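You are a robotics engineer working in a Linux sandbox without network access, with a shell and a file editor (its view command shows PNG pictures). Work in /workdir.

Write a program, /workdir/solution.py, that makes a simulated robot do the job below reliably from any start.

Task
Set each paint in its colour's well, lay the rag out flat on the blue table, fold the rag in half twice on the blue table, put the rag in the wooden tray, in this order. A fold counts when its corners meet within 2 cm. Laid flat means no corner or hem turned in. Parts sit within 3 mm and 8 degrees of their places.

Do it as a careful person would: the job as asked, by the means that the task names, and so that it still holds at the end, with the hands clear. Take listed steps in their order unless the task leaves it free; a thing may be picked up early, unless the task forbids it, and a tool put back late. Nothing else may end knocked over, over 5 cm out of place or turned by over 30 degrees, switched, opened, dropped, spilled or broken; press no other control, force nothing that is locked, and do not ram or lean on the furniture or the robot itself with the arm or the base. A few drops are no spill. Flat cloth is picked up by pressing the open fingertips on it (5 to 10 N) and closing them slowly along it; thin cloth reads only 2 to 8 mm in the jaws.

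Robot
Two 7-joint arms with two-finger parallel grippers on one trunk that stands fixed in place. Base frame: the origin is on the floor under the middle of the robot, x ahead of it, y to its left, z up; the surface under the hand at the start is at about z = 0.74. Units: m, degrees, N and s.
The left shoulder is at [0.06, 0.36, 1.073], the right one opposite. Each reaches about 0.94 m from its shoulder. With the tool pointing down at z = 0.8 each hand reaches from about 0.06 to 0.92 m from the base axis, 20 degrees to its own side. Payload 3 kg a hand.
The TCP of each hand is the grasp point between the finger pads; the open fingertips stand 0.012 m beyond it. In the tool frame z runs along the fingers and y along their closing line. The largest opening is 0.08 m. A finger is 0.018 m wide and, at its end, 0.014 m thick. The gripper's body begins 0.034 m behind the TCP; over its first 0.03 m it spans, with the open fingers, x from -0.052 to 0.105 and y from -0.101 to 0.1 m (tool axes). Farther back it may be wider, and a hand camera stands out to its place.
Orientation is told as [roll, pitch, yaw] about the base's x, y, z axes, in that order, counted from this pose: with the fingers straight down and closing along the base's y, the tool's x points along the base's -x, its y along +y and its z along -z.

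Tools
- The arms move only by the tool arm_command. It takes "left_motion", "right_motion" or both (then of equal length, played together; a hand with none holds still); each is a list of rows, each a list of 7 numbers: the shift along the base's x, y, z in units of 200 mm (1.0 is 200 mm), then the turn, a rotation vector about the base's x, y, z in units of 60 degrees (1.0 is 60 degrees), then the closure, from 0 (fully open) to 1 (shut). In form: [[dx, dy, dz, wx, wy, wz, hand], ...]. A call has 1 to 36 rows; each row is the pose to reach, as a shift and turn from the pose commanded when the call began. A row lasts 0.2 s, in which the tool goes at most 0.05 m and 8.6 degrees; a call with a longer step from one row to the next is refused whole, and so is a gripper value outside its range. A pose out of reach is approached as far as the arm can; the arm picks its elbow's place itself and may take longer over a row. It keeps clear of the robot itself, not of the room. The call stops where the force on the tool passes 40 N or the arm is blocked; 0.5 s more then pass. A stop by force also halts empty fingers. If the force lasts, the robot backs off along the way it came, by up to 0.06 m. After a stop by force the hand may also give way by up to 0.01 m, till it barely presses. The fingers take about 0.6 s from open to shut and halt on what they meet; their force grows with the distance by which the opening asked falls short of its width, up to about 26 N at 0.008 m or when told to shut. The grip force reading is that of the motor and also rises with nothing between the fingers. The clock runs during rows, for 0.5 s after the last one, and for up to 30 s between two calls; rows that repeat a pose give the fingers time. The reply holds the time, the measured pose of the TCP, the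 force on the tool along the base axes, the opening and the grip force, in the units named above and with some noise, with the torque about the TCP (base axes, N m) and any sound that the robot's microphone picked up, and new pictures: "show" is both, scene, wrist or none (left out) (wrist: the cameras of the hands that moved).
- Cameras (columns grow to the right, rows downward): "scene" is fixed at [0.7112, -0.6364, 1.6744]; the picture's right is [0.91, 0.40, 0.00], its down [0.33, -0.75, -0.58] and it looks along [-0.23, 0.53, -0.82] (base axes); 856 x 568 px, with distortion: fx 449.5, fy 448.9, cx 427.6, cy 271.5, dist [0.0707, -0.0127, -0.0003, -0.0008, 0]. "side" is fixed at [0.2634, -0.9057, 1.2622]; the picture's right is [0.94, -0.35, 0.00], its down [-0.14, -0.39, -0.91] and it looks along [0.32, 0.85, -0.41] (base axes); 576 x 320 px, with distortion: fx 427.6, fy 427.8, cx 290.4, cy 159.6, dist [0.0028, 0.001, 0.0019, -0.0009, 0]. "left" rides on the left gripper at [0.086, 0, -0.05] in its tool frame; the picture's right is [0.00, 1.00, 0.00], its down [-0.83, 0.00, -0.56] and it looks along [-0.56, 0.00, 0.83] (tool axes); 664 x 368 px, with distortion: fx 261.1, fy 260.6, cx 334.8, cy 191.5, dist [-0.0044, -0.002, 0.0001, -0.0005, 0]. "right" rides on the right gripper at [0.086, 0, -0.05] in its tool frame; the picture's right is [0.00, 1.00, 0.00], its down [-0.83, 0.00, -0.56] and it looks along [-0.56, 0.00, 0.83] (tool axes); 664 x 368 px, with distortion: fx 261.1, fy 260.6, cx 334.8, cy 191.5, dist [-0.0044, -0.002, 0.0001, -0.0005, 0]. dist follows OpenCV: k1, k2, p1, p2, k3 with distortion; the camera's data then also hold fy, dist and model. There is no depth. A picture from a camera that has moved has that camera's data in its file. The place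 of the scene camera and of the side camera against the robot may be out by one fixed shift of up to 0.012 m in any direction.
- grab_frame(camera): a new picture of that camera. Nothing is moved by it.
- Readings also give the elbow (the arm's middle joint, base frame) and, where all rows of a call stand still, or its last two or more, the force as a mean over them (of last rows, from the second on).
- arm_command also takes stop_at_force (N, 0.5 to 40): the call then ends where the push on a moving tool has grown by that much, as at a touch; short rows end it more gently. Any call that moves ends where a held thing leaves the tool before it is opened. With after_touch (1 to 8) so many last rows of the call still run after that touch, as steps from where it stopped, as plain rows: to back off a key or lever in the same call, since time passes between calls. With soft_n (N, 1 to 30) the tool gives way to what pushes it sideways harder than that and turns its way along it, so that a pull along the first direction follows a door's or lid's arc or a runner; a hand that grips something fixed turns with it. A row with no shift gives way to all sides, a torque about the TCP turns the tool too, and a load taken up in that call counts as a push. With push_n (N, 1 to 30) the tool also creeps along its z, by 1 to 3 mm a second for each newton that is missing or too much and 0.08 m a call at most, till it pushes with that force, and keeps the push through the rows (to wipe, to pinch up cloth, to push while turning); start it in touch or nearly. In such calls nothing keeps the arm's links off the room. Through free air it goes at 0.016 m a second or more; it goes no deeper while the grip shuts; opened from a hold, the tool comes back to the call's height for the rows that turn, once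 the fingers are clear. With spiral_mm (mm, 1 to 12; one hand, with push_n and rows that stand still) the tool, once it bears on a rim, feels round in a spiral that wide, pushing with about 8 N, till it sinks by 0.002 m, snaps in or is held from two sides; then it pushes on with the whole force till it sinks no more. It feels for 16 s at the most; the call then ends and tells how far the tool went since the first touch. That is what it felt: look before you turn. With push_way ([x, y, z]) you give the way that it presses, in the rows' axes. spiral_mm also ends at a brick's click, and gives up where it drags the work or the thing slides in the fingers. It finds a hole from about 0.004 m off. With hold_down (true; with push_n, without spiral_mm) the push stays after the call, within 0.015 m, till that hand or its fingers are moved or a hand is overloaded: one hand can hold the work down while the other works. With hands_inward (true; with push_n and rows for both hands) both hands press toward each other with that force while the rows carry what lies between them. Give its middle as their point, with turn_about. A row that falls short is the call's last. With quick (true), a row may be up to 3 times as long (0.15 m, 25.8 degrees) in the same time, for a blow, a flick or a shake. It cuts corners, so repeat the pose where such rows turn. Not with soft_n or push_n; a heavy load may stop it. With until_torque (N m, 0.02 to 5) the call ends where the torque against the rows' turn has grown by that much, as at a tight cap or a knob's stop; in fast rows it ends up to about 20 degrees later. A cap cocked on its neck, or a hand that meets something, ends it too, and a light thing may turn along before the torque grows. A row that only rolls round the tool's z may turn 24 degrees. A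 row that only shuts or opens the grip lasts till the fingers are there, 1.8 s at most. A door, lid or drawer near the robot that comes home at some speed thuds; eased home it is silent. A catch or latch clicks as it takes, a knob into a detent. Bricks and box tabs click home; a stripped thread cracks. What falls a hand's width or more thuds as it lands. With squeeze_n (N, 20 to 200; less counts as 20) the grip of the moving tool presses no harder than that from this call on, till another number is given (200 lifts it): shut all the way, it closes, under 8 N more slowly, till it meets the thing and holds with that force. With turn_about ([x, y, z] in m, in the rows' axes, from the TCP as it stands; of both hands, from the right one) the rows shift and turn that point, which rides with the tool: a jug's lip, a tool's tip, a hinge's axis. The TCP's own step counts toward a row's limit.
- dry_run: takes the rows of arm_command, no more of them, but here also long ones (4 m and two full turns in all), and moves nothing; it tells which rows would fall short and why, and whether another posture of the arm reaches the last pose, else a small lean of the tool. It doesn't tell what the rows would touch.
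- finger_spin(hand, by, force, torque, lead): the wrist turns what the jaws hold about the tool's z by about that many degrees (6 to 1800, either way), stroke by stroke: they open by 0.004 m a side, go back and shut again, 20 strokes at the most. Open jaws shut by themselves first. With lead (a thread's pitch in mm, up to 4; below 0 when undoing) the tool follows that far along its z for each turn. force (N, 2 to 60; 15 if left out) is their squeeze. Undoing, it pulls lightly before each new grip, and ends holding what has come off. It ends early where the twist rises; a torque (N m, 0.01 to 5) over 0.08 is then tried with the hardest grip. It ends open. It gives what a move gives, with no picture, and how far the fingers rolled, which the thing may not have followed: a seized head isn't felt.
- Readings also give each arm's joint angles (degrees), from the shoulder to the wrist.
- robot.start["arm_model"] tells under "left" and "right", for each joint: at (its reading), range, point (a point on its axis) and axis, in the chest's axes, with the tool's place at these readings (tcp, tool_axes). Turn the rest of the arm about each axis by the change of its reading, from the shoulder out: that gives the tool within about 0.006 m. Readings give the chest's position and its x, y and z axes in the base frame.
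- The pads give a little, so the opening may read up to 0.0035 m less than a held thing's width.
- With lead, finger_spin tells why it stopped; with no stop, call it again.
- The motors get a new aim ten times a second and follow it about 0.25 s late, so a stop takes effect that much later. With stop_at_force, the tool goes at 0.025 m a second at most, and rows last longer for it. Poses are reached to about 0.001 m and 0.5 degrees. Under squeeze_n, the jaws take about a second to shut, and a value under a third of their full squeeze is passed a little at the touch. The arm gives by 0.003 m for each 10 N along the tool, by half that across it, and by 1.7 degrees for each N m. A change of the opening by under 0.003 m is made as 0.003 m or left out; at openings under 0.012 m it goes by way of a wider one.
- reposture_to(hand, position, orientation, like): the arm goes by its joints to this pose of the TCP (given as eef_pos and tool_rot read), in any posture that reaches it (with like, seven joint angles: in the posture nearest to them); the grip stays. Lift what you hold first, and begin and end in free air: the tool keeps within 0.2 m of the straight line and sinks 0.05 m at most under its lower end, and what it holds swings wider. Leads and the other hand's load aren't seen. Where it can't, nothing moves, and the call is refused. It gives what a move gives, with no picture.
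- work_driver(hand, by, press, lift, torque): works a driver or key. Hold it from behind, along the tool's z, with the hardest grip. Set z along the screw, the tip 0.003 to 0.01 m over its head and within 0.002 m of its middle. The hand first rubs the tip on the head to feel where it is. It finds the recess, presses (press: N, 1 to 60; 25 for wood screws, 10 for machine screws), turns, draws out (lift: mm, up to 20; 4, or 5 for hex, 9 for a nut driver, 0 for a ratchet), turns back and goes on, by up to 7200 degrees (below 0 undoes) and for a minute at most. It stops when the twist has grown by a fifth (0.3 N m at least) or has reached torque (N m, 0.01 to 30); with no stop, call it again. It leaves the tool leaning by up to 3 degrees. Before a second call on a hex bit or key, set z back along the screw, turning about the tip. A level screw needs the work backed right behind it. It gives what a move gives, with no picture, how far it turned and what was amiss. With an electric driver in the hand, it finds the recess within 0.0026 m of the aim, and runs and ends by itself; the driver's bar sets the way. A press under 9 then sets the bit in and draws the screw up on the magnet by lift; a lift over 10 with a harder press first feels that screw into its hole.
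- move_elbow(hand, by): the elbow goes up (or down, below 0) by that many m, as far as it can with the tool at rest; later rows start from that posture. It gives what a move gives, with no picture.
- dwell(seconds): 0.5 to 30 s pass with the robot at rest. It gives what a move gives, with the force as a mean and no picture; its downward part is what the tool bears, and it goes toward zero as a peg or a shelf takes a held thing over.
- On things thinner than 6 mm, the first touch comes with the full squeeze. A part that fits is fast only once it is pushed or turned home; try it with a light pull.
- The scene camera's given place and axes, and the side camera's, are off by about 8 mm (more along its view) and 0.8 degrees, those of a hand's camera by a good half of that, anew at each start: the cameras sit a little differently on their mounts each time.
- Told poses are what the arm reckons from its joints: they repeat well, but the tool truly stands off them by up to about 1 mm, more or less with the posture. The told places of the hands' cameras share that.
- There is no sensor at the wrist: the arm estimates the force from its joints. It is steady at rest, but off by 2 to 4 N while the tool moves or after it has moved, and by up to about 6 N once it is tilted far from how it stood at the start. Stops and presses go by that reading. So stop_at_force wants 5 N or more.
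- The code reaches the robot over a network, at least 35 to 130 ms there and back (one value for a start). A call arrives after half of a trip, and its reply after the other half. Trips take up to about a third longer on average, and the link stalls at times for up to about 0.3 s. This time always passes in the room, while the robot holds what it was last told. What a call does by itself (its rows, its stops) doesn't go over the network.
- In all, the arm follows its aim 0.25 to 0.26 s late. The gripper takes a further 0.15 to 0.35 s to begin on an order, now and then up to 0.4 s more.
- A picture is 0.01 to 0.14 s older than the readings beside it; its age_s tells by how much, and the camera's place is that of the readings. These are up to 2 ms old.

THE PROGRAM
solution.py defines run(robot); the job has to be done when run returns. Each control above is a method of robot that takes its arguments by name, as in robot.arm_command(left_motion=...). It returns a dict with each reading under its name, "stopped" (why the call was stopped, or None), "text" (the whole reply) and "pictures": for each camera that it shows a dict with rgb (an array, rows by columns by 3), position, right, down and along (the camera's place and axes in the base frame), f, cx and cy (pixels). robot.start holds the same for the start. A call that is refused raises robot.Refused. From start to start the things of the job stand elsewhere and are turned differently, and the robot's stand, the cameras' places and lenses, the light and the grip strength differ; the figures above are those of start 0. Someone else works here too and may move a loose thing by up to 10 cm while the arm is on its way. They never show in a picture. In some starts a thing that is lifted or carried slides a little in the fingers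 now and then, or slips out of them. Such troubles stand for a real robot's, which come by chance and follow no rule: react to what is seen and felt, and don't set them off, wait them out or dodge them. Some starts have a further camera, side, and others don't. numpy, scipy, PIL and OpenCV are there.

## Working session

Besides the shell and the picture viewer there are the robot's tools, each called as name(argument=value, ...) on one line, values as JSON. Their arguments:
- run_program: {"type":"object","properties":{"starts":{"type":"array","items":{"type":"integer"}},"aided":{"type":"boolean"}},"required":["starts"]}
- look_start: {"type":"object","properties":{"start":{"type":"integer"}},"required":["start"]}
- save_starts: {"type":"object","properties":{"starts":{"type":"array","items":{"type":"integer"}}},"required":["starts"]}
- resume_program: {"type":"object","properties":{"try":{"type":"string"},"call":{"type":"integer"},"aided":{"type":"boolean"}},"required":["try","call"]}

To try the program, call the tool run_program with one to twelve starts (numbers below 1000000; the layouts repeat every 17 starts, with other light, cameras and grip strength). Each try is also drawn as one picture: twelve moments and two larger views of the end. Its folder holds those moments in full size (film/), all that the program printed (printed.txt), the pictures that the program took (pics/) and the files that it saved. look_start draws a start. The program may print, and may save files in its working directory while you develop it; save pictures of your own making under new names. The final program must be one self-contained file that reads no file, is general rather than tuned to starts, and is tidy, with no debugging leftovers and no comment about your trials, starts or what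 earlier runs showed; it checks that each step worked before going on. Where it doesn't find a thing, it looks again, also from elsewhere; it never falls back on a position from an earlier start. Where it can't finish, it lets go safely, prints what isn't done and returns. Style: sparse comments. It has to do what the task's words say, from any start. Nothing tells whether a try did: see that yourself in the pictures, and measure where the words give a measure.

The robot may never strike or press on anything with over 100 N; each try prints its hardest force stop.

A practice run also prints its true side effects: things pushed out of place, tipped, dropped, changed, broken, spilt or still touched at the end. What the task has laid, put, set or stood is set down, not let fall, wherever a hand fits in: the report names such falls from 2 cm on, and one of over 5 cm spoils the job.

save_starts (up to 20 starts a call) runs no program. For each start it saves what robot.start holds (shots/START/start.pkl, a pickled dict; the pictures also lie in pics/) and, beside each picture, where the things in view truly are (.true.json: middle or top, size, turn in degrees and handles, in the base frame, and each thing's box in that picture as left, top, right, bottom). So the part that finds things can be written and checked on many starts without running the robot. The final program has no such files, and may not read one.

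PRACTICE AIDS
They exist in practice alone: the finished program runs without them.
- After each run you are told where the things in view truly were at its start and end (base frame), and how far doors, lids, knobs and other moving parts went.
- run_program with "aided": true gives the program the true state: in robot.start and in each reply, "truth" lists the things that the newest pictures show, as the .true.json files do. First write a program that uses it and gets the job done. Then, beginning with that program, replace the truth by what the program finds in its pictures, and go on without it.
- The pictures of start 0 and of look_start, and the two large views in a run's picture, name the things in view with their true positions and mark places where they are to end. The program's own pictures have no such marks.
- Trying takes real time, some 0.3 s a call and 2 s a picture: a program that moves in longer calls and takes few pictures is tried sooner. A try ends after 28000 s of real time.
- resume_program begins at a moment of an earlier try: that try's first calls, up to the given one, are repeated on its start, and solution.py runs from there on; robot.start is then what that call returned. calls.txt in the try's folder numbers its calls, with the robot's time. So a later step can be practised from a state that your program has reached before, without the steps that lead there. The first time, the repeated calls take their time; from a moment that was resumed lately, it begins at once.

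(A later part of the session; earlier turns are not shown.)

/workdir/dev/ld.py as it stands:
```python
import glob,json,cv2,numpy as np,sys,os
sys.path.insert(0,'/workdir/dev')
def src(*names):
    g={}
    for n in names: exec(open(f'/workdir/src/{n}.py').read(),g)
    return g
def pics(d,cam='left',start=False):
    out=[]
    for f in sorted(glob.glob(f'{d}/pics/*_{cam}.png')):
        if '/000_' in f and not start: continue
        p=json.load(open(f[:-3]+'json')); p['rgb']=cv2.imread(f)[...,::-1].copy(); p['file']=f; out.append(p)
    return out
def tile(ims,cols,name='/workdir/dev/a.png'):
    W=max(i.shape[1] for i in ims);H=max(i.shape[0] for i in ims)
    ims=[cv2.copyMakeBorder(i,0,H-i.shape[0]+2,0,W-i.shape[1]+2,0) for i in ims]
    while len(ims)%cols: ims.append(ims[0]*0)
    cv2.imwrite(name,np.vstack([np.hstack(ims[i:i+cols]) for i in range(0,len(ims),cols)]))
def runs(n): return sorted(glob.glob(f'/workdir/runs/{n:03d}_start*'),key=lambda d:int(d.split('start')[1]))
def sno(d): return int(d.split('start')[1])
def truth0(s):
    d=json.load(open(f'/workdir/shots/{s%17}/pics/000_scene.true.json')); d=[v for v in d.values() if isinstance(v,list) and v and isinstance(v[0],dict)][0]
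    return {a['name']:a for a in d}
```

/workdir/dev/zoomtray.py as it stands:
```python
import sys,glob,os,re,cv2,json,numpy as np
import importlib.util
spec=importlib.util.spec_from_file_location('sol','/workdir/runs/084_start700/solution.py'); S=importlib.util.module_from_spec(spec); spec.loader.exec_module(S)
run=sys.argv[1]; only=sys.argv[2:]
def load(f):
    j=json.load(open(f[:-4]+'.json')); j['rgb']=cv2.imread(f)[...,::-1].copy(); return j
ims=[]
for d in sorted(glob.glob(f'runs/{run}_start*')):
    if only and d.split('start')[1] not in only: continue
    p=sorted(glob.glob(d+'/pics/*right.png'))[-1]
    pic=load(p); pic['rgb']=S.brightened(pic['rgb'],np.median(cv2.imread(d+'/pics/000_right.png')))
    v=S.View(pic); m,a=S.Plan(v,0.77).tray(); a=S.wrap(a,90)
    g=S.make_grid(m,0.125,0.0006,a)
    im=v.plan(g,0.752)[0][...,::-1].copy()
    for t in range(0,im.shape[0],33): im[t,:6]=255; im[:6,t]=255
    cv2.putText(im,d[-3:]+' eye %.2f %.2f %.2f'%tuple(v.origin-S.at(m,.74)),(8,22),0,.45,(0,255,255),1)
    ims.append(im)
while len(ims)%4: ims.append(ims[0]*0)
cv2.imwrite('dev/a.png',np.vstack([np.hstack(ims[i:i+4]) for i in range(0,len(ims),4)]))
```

run_program(starts=[834,851,868,885,902,919,839,856,835,852,840,842], aided=true)

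```text
start 834: the program ran to its end; ended at 483 s after 258 calls; force stops 0; side effects: none; picture: runs/090_start834/film.png
truly, at the start (base frame, m): enamel palette middle [0.578, 0.441, 0.745], turned -78.0 degrees; paint pan middle [0.404, 0.49, 0.751], turned -69.0 degrees; paint pan middle [0.437, 0.404, 0.751], turned -64.0 degrees; paint pan middle [0.371, 0.577, 0.751], turned -74.0 degrees; paint pan middle [0.387, 0.534, 0.751], turned -64.0 degrees; paint pan middle [0.421, 0.447, 0.751], turned -74.0 degrees; rag middle [0.517, 0.194, 0.751], its own corners [[0.376, 0.294, 0.741], [0.38, 0.12, 0.744], [0.659, 0.072, 0.741], [0.654, 0.285, 0.741]], 57% lying open; blue table top [0.645, 0.19, 0.74], turned 90.0 degrees; cloth tray top [0.501, -0.035, 0.745], turned -96.0 degrees; wooden tray middle [0.501, -0.035, 0.755], turned -96.0 degrees; grey paint tray middle [0.404, 0.49, 0.745], turned -69.0 degrees
truly, at the end (base frame, m): enamel palette middle [0.578, 0.441, 0.745], turned -78.0 degrees; paint pan middle [0.404, 0.49, 0.751], turned -69.0 degrees; paint pan middle [0.437, 0.404, 0.751], turned -64.0 degrees; paint pan middle [0.371, 0.577, 0.751], turned -74.0 degrees; paint pan middle [0.387, 0.534, 0.751], turned -64.0 degrees; paint pan middle [0.421, 0.447, 0.751], turned -74.0 degrees; rag middle [0.492, -0.044, 0.75], its own corners [[0.403, -0.112, 0.75], [0.408, -0.11, 0.751], [0.409, -0.106, 0.752], [0.403, -0.106, 0.746]], 26% lying open; blue table top [0.645, 0.19, 0.74], turned 90.0 degrees; cloth tray top [0.499, -0.038, 0.745], turned -96.0 degrees; grey paint tray middle [0.404, 0.49, 0.745], turned -69.0 degrees
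Done

start 851: the program ran to its end; ended at 474 s after 257 calls; force stops 0; side effects: none; picture: runs/090_start851/film.png
truly, at the start (base frame, m): enamel palette middle [0.578, 0.441, 0.745], turned -78.0 degrees; paint pan middle [0.404, 0.49, 0.751], turned -69.0 degrees; paint pan middle [0.437, 0.404, 0.751], turned -64.0 degrees; paint pan middle [0.371, 0.577, 0.751], turned -74.0 degrees; paint pan middle [0.388, 0.534, 0.751], turned -64.0 degrees; paint pan middle [0.421, 0.447, 0.751], turned -74.0 degrees; rag middle [0.517, 0.194, 0.751], its own corners [[0.376, 0.294, 0.741], [0.38, 0.12, 0.744], [0.659, 0.071, 0.741], [0.654, 0.284, 0.741]], 57% lying open; blue table top [0.645, 0.19, 0.74], turned 90.0 degrees; cloth tray top [0.501, -0.035, 0.745], turned -96.0 degrees; wooden tray middle [0.501, -0.035, 0.755], turned -96.0 degrees; grey paint tray middle [0.404, 0.49, 0.745], turned -69.0 degrees
truly, at the end (base frame, m): enamel palette middle [0.578, 0.441, 0.745], turned -78.0 degrees; paint pan middle [0.404, 0.49, 0.751], turned -69.0 degrees; paint pan middle [0.437, 0.404, 0.751], turned -64.0 degrees; paint pan middle [0.371, 0.577, 0.751], turned -74.0 degrees; paint pan middle [0.388, 0.534, 0.751], turned -64.0 degrees; paint pan middle [0.421, 0.447, 0.751], turned -74.0 degrees; rag middle [0.493, -0.038, 0.754], its own corners [[0.416, -0.114, 0.748], [0.426, -0.113, 0.75], [0.422, -0.107, 0.751], [0.419, -0.111, 0.746]], 26% lying open; blue table top [0.645, 0.19, 0.74], turned 90.0 degrees; cloth tray top [0.503, -0.031, 0.745], turned -96.0 degrees; grey paint tray middle [0.404, 0.49, 0.745], turned -69.0 degrees
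Done

start 868: the program ran to its end; ended at 489 s after 257 calls; force stops 0; side effects: none; picture: runs/090_start868/film.png
truly, at the start (base frame, m): enamel palette middle [0.578, 0.441, 0.745], turned -78.0 degrees; paint pan middle [0.404, 0.49, 0.751], turned -69.0 degrees; paint pan middle [0.437, 0.404, 0.751], turned -64.0 degrees; paint pan middle [0.371, 0.577, 0.751], turned -74.0 degrees; paint pan middle [0.388, 0.534, 0.751], turned -64.0 degrees; paint pan middle [0.421, 0.447, 0.751], turned -74.0 degrees; rag middle [0.517, 0.194, 0.751], its own corners [[0.376, 0.294, 0.741], [0.38, 0.12, 0.744], [0.659, 0.071, 0.741], [0.654, 0.284, 0.741]], 57% lying open; blue table top [0.645, 0.19, 0.74], turned 90.0 degrees; cloth tray top [0.501, -0.035, 0.745], turned -96.0 degrees; wooden tray middle [0.501, -0.035, 0.755], turned -96.0 degrees; grey paint tray middle [0.404, 0.49, 0.745], turned -69.0 degrees
truly, at the end (base frame, m): enamel palette middle [0.578, 0.441, 0.745], turned -78.0 degrees; paint pan middle [0.404, 0.49, 0.751], turned -69.0 degrees; paint pan middle [0.437, 0.404, 0.751], turned -64.0 degrees; paint pan middle [0.371, 0.577, 0.751], turned -74.0 degrees; paint pan middle [0.388, 0.534, 0.751], turned -64.0 degrees; paint pan middle [0.421, 0.447, 0.751], turned -74.0 degrees; rag middle [0.493, -0.038, 0.754], its own corners [[0.412, -0.113, 0.748], [0.428, -0.114, 0.75], [0.425, -0.108, 0.751], [0.418, -0.113, 0.746]], 26% lying open; blue table top [0.645, 0.19, 0.74], turned 90.0 degrees; cloth tray top [0.503, -0.037, 0.745], turned -97.0 degrees; grey paint tray middle [0.404, 0.49, 0.745], turned -69.0 degrees
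Done

start 885: the program ran to its end; ended at 492 s after 258 calls; force stops 0; side effects: none; picture: runs/090_start885/film.png
truly, at the start (base frame, m): enamel palette middle [0.578, 0.441, 0.745], turned -78.0 degrees; paint pan middle [0.404, 0.49, 0.751], turned -69.0 degrees; paint pan middle [0.437, 0.404, 0.751], turned -64.0 degrees; paint pan middle [0.371, 0.577, 0.751], turned -74.0 degrees; paint pan middle [0.387, 0.534, 0.751], turned -64.0 degrees; paint pan middle [0.421, 0.447, 0.751], turned -74.0 degrees; rag middle [0.517, 0.194, 0.751], its own corners [[0.376, 0.294, 0.741], [0.38, 0.12, 0.744], [0.659, 0.072, 0.741], [0.654, 0.285, 0.741]], 57% lying open; blue table top [0.645, 0.19, 0.74], turned 90.0 degrees; cloth tray top [0.501, -0.035, 0.745], turned -96.0 degrees; wooden tray middle [0.501, -0.035, 0.755], turned -96.0 degrees; grey paint tray middle [0.404, 0.49, 0.745], turned -69.0 degrees
truly, at the end (base frame, m): enamel palette middle [0.578, 0.441, 0.745], turned -78.0 degrees; paint pan middle [0.404, 0.49, 0.751], turned -69.0 degrees; paint pan middle [0.437, 0.404, 0.751], turned -64.0 degrees; paint pan middle [0.371, 0.577, 0.751], turned -74.0 degrees; paint pan middle [0.387, 0.534, 0.751], turned -64.0 degrees; paint pan middle [0.421, 0.447, 0.751], turned -74.0 degrees; rag middle [0.485, -0.029, 0.752], its own corners [[0.401, -0.105, 0.749], [0.415, -0.103, 0.75], [0.412, -0.098, 0.751], [0.407, -0.101, 0.746]], 26% lying open; blue table top [0.645, 0.19, 0.74], turned 90.0 degrees; cloth tray top [0.495, -0.027, 0.745], turned -96.0 degrees; grey paint tray middle [0.404, 0.49, 0.745], turned -69.0 degrees
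Done

start 902: the program ran to its end; ended at 462 s after 257 calls; force stops 0; side effects: none; picture: runs/090_start902/film.png
truly, at the start (base frame, m): enamel palette middle [0.578, 0.441, 0.745], turned -78.0 degrees; paint pan middle [0.404, 0.49, 0.751], turned -69.0 degrees; paint pan middle [0.437, 0.404, 0.751], turned -64.0 degrees; paint pan middle [0.371, 0.577, 0.751], turned -74.0 degrees; paint pan middle [0.388, 0.534, 0.751], turned -64.0 degrees; paint pan middle [0.421, 0.447, 0.751], turned -74.0 degrees; rag middle [0.517, 0.194, 0.751], its own corners [[0.376, 0.294, 0.741], [0.38, 0.12, 0.744], [0.659, 0.071, 0.741], [0.654, 0.284, 0.741]], 57% lying open; blue table top [0.645, 0.19, 0.74], turned 90.0 degrees; cloth tray top [0.501, -0.035, 0.745], turned -96.0 degrees; wooden tray middle [0.501, -0.035, 0.755], turned -96.0 degrees; grey paint tray middle [0.404, 0.49, 0.745], turned -69.0 degrees
truly, at the end (base frame, m): enamel palette middle [0.578, 0.441, 0.745], turned -78.0 degrees; paint pan middle [0.404, 0.49, 0.751], turned -69.0 degrees; paint pan middle [0.437, 0.404, 0.751], turned -64.0 degrees; paint pan middle [0.371, 0.577, 0.751], turned -74.0 degrees; paint pan middle [0.388, 0.534, 0.751], turned -64.0 degrees; paint pan middle [0.421, 0.447, 0.751], turned -74.0 degrees; rag middle [0.488, -0.038, 0.75], its own corners [[0.397, -0.105, 0.75], [0.409, -0.107, 0.751], [0.407, -0.102, 0.752], [0.4, -0.102, 0.746]], 27% lying open; blue table top [0.645, 0.19, 0.74], turned 90.0 degrees; cloth tray top [0.495, -0.035, 0.745], turned -96.0 degrees; grey paint tray middle [0.404, 0.49, 0.745], turned -69.0 degrees
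Done

start 919: the program ran to its end; ended at 471 s after 257 calls; force stops 0; side effects: none; picture: runs/090_start919/film.png
truly, at the start (base frame, m): enamel palette middle [0.578, 0.441, 0.745], turned -78.0 degrees; paint pan middle [0.404, 0.49, 0.751], turned -69.0 degrees; paint pan middle [0.437, 0.404, 0.751], turned -64.0 degrees; paint pan middle [0.371, 0.577, 0.751], turned -74.0 degrees; paint pan middle [0.387, 0.534, 0.751], turned -64.0 degrees; paint pan middle [0.421, 0.447, 0.751], turned -74.0 degrees; rag middle [0.517, 0.194, 0.751], its own corners [[0.376, 0.294, 0.741], [0.38, 0.12, 0.744], [0.659, 0.072, 0.741], [0.654, 0.285, 0.741]], 57% lying open; blue table top [0.645, 0.19, 0.74], turned 90.0 degrees; cloth tray top [0.501, -0.035, 0.745], turned -96.0 degrees; wooden tray middle [0.501, -0.035, 0.755], turned -96.0 degrees; grey paint tray middle [0.404, 0.49, 0.745], turned -69.0 degrees
truly, at the end (base frame, m): enamel palette middle [0.578, 0.441, 0.745], turned -78.0 degrees; paint pan middle [0.404, 0.49, 0.751], turned -69.0 degrees; paint pan middle [0.437, 0.404, 0.751], turned -64.0 degrees; paint pan middle [0.371, 0.577, 0.751], turned -74.0 degrees; paint pan middle [0.387, 0.534, 0.751], turned -64.0 degrees; paint pan middle [0.421, 0.447, 0.751], turned -74.0 degrees; rag middle [0.5, -0.039, 0.753], its own corners [[0.415, -0.111, 0.749], [0.425, -0.108, 0.75], [0.422, -0.104, 0.752], [0.419, -0.107, 0.746]], 25% lying open; blue table top [0.645, 0.19, 0.74], turned 90.0 degrees; cloth tray top [0.504, -0.032, 0.745], turned -97.0 degrees; grey paint tray middle [0.404, 0.49, 0.745], turned -69.0 degrees
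Done

start 839: the program ran to its end; ended at 476 s after 274 calls; force stops 0; side effects: none; picture: runs/090_start839/film.png
truly, at the start (base frame, m): enamel palette middle [0.499, 0.372, 0.745], turned 59.0 degrees; paint pan middle [0.314, 0.455, 0.751], turned -86.0 degrees; paint pan middle [0.32, 0.362, 0.751], turned -81.0 degrees; paint pan middle [0.307, 0.548, 0.751], turned -91.0 degrees; paint pan middle [0.31, 0.501, 0.751], turned -81.0 degrees; paint pan middle [0.317, 0.409, 0.751], turned -91.0 degrees; rag middle [0.467, 0.144, 0.75], its own corners [[0.325, 0.244, 0.741], [0.329, 0.07, 0.744], [0.614, 0.023, 0.741], [0.604, 0.236, 0.741]], 59% lying open; blue table top [0.595, 0.14, 0.74], turned 90.0 degrees; cloth tray top [0.512, -0.154, 0.745], turned -74.0 degrees; wooden tray middle [0.512, -0.154, 0.755], turned -74.0 degrees; grey paint tray middle [0.314, 0.455, 0.745], turned -86.0 degrees
truly, at the end (base frame, m): enamel palette middle [0.499, 0.372, 0.745], turned 59.0 degrees; paint pan middle [0.314, 0.455, 0.751], turned -86.0 degrees; paint pan middle [0.32, 0.362, 0.751], turned -81.0 degrees; paint pan middle [0.307, 0.548, 0.751], turned -91.0 degrees; paint pan middle [0.31, 0.501, 0.751], turned -81.0 degrees; paint pan middle [0.317, 0.409, 0.751], turned -91.0 degrees; rag middle [0.509, -0.164, 0.75], its own corners [[0.461, -0.264, 0.749], [0.46, -0.256, 0.751], [0.457, -0.254, 0.753], [0.456, -0.261, 0.746]], 27% lying open; blue table top [0.595, 0.14, 0.74], turned 90.0 degrees; cloth tray top [0.515, -0.151, 0.745], turned -74.0 degrees; grey paint tray middle [0.314, 0.455, 0.745], turned -86.0 degrees; wooden tray middle [0.515, -0.151, 0.755], turned -74.0 degrees
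Done

start 856: the program ran to its end; ended at 494 s after 276 calls; force stops 0; side effects: none; picture: runs/090_start856/film.png
truly, at the start (base frame, m): enamel palette middle [0.499, 0.372, 0.745], turned 59.0 degrees; paint pan middle [0.314, 0.455, 0.751], turned -86.0 degrees; paint pan middle [0.32, 0.362, 0.751], turned -81.0 degrees; paint pan middle [0.307, 0.548, 0.751], turned -91.0 degrees; paint pan middle [0.31, 0.501, 0.751], turned -81.0 degrees; paint pan middle [0.317, 0.409, 0.751], turned -91.0 degrees; rag middle [0.467, 0.144, 0.75], its own corners [[0.325, 0.244, 0.741], [0.329, 0.07, 0.744], [0.614, 0.023, 0.741], [0.604, 0.236, 0.741]], 59% lying open; blue table top [0.595, 0.14, 0.74], turned 90.0 degrees; cloth tray top [0.512, -0.154, 0.745], turned -74.0 degrees; wooden tray middle [0.512, -0.154, 0.755], turned -74.0 degrees; grey paint tray middle [0.314, 0.455, 0.745], turned -86.0 degrees
truly, at the end (base frame, m): enamel palette middle [0.499, 0.372, 0.745], turned 59.0 degrees; paint pan middle [0.314, 0.455, 0.751], turned -86.0 degrees; paint pan middle [0.32, 0.362, 0.751], turned -81.0 degrees; paint pan middle [0.307, 0.548, 0.751], turned -91.0 degrees; paint pan middle [0.31, 0.501, 0.751], turned -81.0 degrees; paint pan middle [0.317, 0.409, 0.751], turned -91.0 degrees; rag middle [0.511, -0.165, 0.75], its own corners [[0.459, -0.261, 0.747], [0.463, -0.261, 0.751], [0.462, -0.258, 0.752], [0.457, -0.257, 0.746]], 27% lying open; blue table top [0.595, 0.14, 0.74], turned 90.0 degrees; cloth tray top [0.514, -0.156, 0.745], turned -73.0 degrees; grey paint tray middle [0.314, 0.455, 0.745], turned -86.0 degrees; wooden tray middle [0.514, -0.156, 0.755], turned -73.0 degrees
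Done

start 835: the program ran to its end; ended at 463 s after 252 calls; force stops 0; side effects: none; picture: runs/090_start835/film.png
truly, at the start (base frame, m): enamel palette middle [0.778, 0.439, 0.745], turned 165.0 degrees; paint pan middle [0.573, 0.366, 0.751], turned -85.0 degrees; paint pan middle [0.582, 0.273, 0.751], turned -80.0 degrees; paint pan middle [0.564, 0.458, 0.751], turned -90.0 degrees; paint pan middle [0.569, 0.412, 0.751], turned -80.0 degrees; paint pan middle [0.577, 0.319, 0.751], turned -90.0 degrees; rag middle [0.717, 0.095, 0.752], its own corners [[0.575, 0.194, 0.741], [0.58, 0.019, 0.744], [0.859, -0.027, 0.741], [0.854, 0.185, 0.741]], 57% lying open; blue table top [0.845, 0.09, 0.74], turned 90.0 degrees; cloth tray top [0.777, -0.135, 0.745], turned -116.0 degrees; wooden tray middle [0.777, -0.135, 0.755], turned -116.0 degrees; grey paint tray middle [0.573, 0.366, 0.745], turned -85.0 degrees
truly, at the end (base frame, m): enamel palette middle [0.778, 0.439, 0.745], turned 165.0 degrees; paint pan middle [0.573, 0.366, 0.751], turned -85.0 degrees; paint pan middle [0.582, 0.273, 0.751], turned -80.0 degrees; paint pan middle [0.564, 0.458, 0.751], turned -90.0 degrees; paint pan middle [0.569, 0.412, 0.751], turned -80.0 degrees; paint pan middle [0.577, 0.319, 0.751], turned -90.0 degrees; rag middle [0.769, -0.134, 0.75], its own corners [[0.665, -0.176, 0.746], [0.663, -0.174, 0.751], [0.667, -0.162, 0.752], [0.676, -0.176, 0.746]], 28% lying open; blue table top [0.845, 0.09, 0.74], turned 90.0 degrees; cloth tray top [0.774, -0.137, 0.745], turned -116.0 degrees; grey paint tray middle [0.573, 0.366, 0.745], turned -85.0 degrees
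Done

start 852: the program ran to its end; ended at 470 s after 252 calls; force stops 0; side effects: none; picture: runs/090_start852/film.png
truly, at the start (base frame, m): enamel palette middle [0.778, 0.439, 0.745], turned 165.0 degrees; paint pan middle [0.573, 0.366, 0.751], turned -85.0 degrees; paint pan middle [0.582, 0.273, 0.751], turned -80.0 degrees; paint pan middle [0.564, 0.458, 0.751], turned -90.0 degrees; paint pan middle [0.569, 0.412, 0.751], turned -80.0 degrees; paint pan middle [0.577, 0.32, 0.751], turned -90.0 degrees; rag middle [0.717, 0.095, 0.752], its own corners [[0.575, 0.195, 0.741], [0.58, 0.019, 0.744], [0.859, -0.027, 0.741], [0.854, 0.186, 0.741]], 57% lying open; blue table top [0.845, 0.09, 0.74], turned 90.0 degrees; cloth tray top [0.777, -0.135, 0.745], turned -116.0 degrees; grey paint tray middle [0.573, 0.366, 0.745], turned -85.0 degrees; wooden tray middle [0.777, -0.135, 0.755], turned -116.0 degrees
truly, at the end (base frame, m): enamel palette middle [0.778, 0.439, 0.745], turned 165.0 degrees; paint pan middle [0.573, 0.366, 0.751], turned -85.0 degrees; paint pan middle [0.582, 0.273, 0.751], turned -80.0 degrees; paint pan middle [0.564, 0.458, 0.751], turned -90.0 degrees; paint pan middle [0.569, 0.412, 0.751], turned -80.0 degrees; paint pan middle [0.577, 0.32, 0.751], turned -90.0 degrees; rag middle [0.773, -0.126, 0.75], its own corners [[0.668, -0.166, 0.75], [0.67, -0.163, 0.751], [0.673, -0.153, 0.752], [0.675, -0.164, 0.746]], 27% lying open; blue table top [0.845, 0.09, 0.74], turned 90.0 degrees; cloth tray top [0.779, -0.125, 0.745], turned -115.0 degrees; grey paint tray middle [0.573, 0.366, 0.745], turned -85.0 degrees
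Done

start 840: the program ran to its end; ended at 485 s after 263 calls; force stops 0; side effects: none; picture: runs/090_start840/film.png
truly, at the start (base frame, m): enamel palette middle [0.63, 0.363, 0.745], turned -29.0 degrees; paint pan middle [0.429, 0.368, 0.751], turned -81.0 degrees; paint pan middle [0.444, 0.276, 0.751], turned -76.0 degrees; paint pan middle [0.414, 0.459, 0.751], turned -86.0 degrees; paint pan middle [0.421, 0.414, 0.751], turned -76.0 degrees; paint pan middle [0.437, 0.322, 0.751], turned -86.0 degrees; rag middle [0.567, 0.094, 0.751], its own corners [[0.426, 0.194, 0.741], [0.43, 0.02, 0.744], [0.714, -0.027, 0.741], [0.704, 0.186, 0.741]], 58% lying open; blue table top [0.695, 0.09, 0.74], turned 90.0 degrees; cloth tray top [0.587, -0.157, 0.745], turned -114.0 degrees; wooden tray middle [0.587, -0.157, 0.755], turned -114.0 degrees; grey paint tray middle [0.429, 0.368, 0.745], turned -81.0 degrees
truly, at the end (base frame, m): enamel palette middle [0.6, 0.418, 0.745], turned -29.0 degrees; paint pan middle [0.429, 0.368, 0.751], turned -81.0 degrees; paint pan middle [0.444, 0.276, 0.751], turned -76.0 degrees; paint pan middle [0.414, 0.459, 0.751], turned -86.0 degrees; paint pan middle [0.421, 0.414, 0.751], turned -76.0 degrees; paint pan middle [0.437, 0.322, 0.751], turned -86.0 degrees; rag middle [0.574, -0.162, 0.753], its own corners [[0.475, -0.21, 0.749], [0.485, -0.209, 0.751], [0.48, -0.204, 0.751], [0.478, -0.206, 0.746]], 27% lying open; blue table top [0.695, 0.09, 0.74], turned 90.0 degrees; cloth tray top [0.585, -0.159, 0.745], turned -114.0 degrees; grey paint tray middle [0.429, 0.368, 0.745], turned -81.0 degrees; wooden tray middle [0.585, -0.159, 0.755], turned -114.0 degrees
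Done

start 842: the program ran to its end; ended at 482 s after 250 calls; force stops 0; side effects: none; picture: runs/090_start842/film.png
truly, at the start (base frame, m): enamel palette middle [0.653, 0.397, 0.745], turned -96.0 degrees; paint pan middle [0.494, 0.487, 0.751], turned -103.0 degrees; paint pan middle [0.473, 0.396, 0.751], turned -98.0 degrees; paint pan middle [0.516, 0.577, 0.751], turned -108.0 degrees; paint pan middle [0.505, 0.532, 0.751], turned -98.0 degrees; paint pan middle [0.484, 0.441, 0.751], turned -108.0 degrees; rag middle [0.617, 0.144, 0.75], its own corners [[0.476, 0.244, 0.741], [0.479, 0.07, 0.744], [0.764, 0.023, 0.741], [0.754, 0.235, 0.741]], 59% lying open; blue table top [0.745, 0.14, 0.74], turned 90.0 degrees; cloth tray top [0.62, -0.118, 0.745], turned -122.0 degrees; wooden tray middle [0.62, -0.118, 0.755], turned -122.0 degrees; grey paint tray middle [0.494, 0.487, 0.745], turned -103.0 degrees
truly, at the end (base frame, m): enamel palette middle [0.653, 0.397, 0.745], turned -96.0 degrees; paint pan middle [0.494, 0.487, 0.751], turned -103.0 degrees; paint pan middle [0.473, 0.396, 0.751], turned -98.0 degrees; paint pan middle [0.516, 0.577, 0.751], turned -108.0 degrees; paint pan middle [0.505, 0.532, 0.751], turned -98.0 degrees; paint pan middle [0.484, 0.441, 0.751], turned -108.0 degrees; rag middle [0.617, -0.115, 0.754], its own corners [[0.511, -0.153, 0.748], [0.524, -0.155, 0.751], [0.524, -0.151, 0.751], [0.518, -0.15, 0.746]], 26% lying open; blue table top [0.745, 0.14, 0.74], turned 90.0 degrees; cloth tray top [0.626, -0.122, 0.745], turned -122.0 degrees; grey paint tray middle [0.494, 0.487, 0.745], turned -103.0 degrees; wooden tray middle [0.626, -0.122, 0.755], turned -122.0 degrees
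Done
```

```bash
cd /workdir/dev; python res.py 90 | cut -c1-220; cat cs.py; cd ..; python dev/zoomtray.py 90
```

```text
834 e295 s30 F1 -2,3,6 2,2,1 s30 | F2 5,2,3 3,2,4 1,3,6 =6 s42 | T 4,4,3 -1,5,5 -4,4,6 =9 t482/1344
835 e495 s42 F1 7,1,0 5,-1,2 s42 | F2 2,-7,2 8,-8,4 -1,-8,6 =12 s42 | T 10,-3,0 12,-5,5 4,-14,6 =16 t462/1360
839 e245 s19 F1 -6,0,6 -1,5,2 s17 | F2 2,5,1 2,1,4 -2,0,6 =8 s42 | T 0,6,3 -7,1,5 -7,-1,7 =10 t476/1346
840 e345 s42 F1 2,0,7 -4,-1,2 s42 | F2 2,-3,4 0,3,5 -2,-3,6 =7 s42 | T 3,2,3 -5,4,5 -2,-1,5 =9 t485/1447
842 e395 s42 F1 2,3,5 3,4,1 s42 | F2 5,-2,4 5,5,5 4,6,6 =9 s42 | T 7,1,2 -4,6,5 -5,2,5 =13 t482/1410
851 e295 s30 F1 1,-1,5 -4,-1,1 s30 | F2 0,-2,3 2,4,4 -3,-1,6 =7 s42 | T 4,0,2 -3,6,3 -4,0,5 =10 t473/1300
852 e496 s42 F1 3,3,6 6,2,0 s42 | F2 3,-4,4 6,-3,6 1,-1,7 =9 s42 | T 6,0,4 4,-2,5 0,-10,6 =12 t469/1386
856 e246 s18 F1 -3,1,6 4,4,1 s18 | F2 2,3,2 5,-4,5 2,-4,6 =8 s42 | T 1,4,2 0,7,5 -1,5,6 =9 t493/1408
868 e295 s30 F1 4,-2,4 -5,-3,1 s30 | F2 -2,-4,3 3,10,4 -3,6,6 =14 s42 | T 4,-3,1 -7,7,4 -9,0,5 =17 t488/1469
885 e295 s30 F1 4,2,4 -2,0,2 s30 | F2 3,-5,2 5,6,4 1,2,6 =11 s42 | T 7,0,2 -5,7,5 -6,0,6 =14 t491/1373
902 e296 s30 F1 1,1,5 -2,0,2 s30 | F2 2,-1,4 2,5,4 -1,3,6 =6 s42 | T 3,0,4 -4,9,5 -4,4,6 =12 t462/1423
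919 e295 s30 F1 0,1,6 -3,0,2 s30 | F2 2,0,4 3,5,5 -1,2,6 =7 s42 | T 5,1,3 -3,4,4 -3,0,5 =9 t470/1316
import sys,glob,cv2,numpy as np
ims=[cv2.imread(f) for f in sorted(glob.glob(f'/workdir/runs/{sys.argv[1]}_start*/c_{sys.argv[2]}.png'))]
ims=[cv2.copyMakeBorder(i,0,2,0,906-i.shape[1],0) for i in ims]
if len(ims)%2: ims.append(ims[0]*0)
cv2.imwrite(f'/workdir/dev/c_{sys.argv[2]}.png',np.vstack([np.hstack(ims[i:i+2]) for i in range(0,len(ims),2)]))
Traceback (most recent call last):
  File "/workdir/dev/zoomtray.py", line 19, in <module>
    cv2.imwrite('dev/a.png',np.vstack([np.hstack(ims[i:i+4]) for i in range(0,len(ims),4)]))
                            ~~~~~~~~~^^^^^^^^^^^^^^^^^^^^^^^^^^^^^^^^^^^^^^^^^^^^^^^^^^^^^^
    return _nx.concatenate(arrs, 0, dtype=dtype, casting=casting)
           ~~~~~~~~~~~~~~~^^^^^^^^^^^^^^^^^^^^^^^^^^^^^^^^^^^^^^^
ValueError: need at least one array to concatenate
```

```bash
cd /workdir; python dev/zoomtray.py 090; python dev/cs.py 090 F2; python dev/cs.py 090 T
```

```text
(no output)
```

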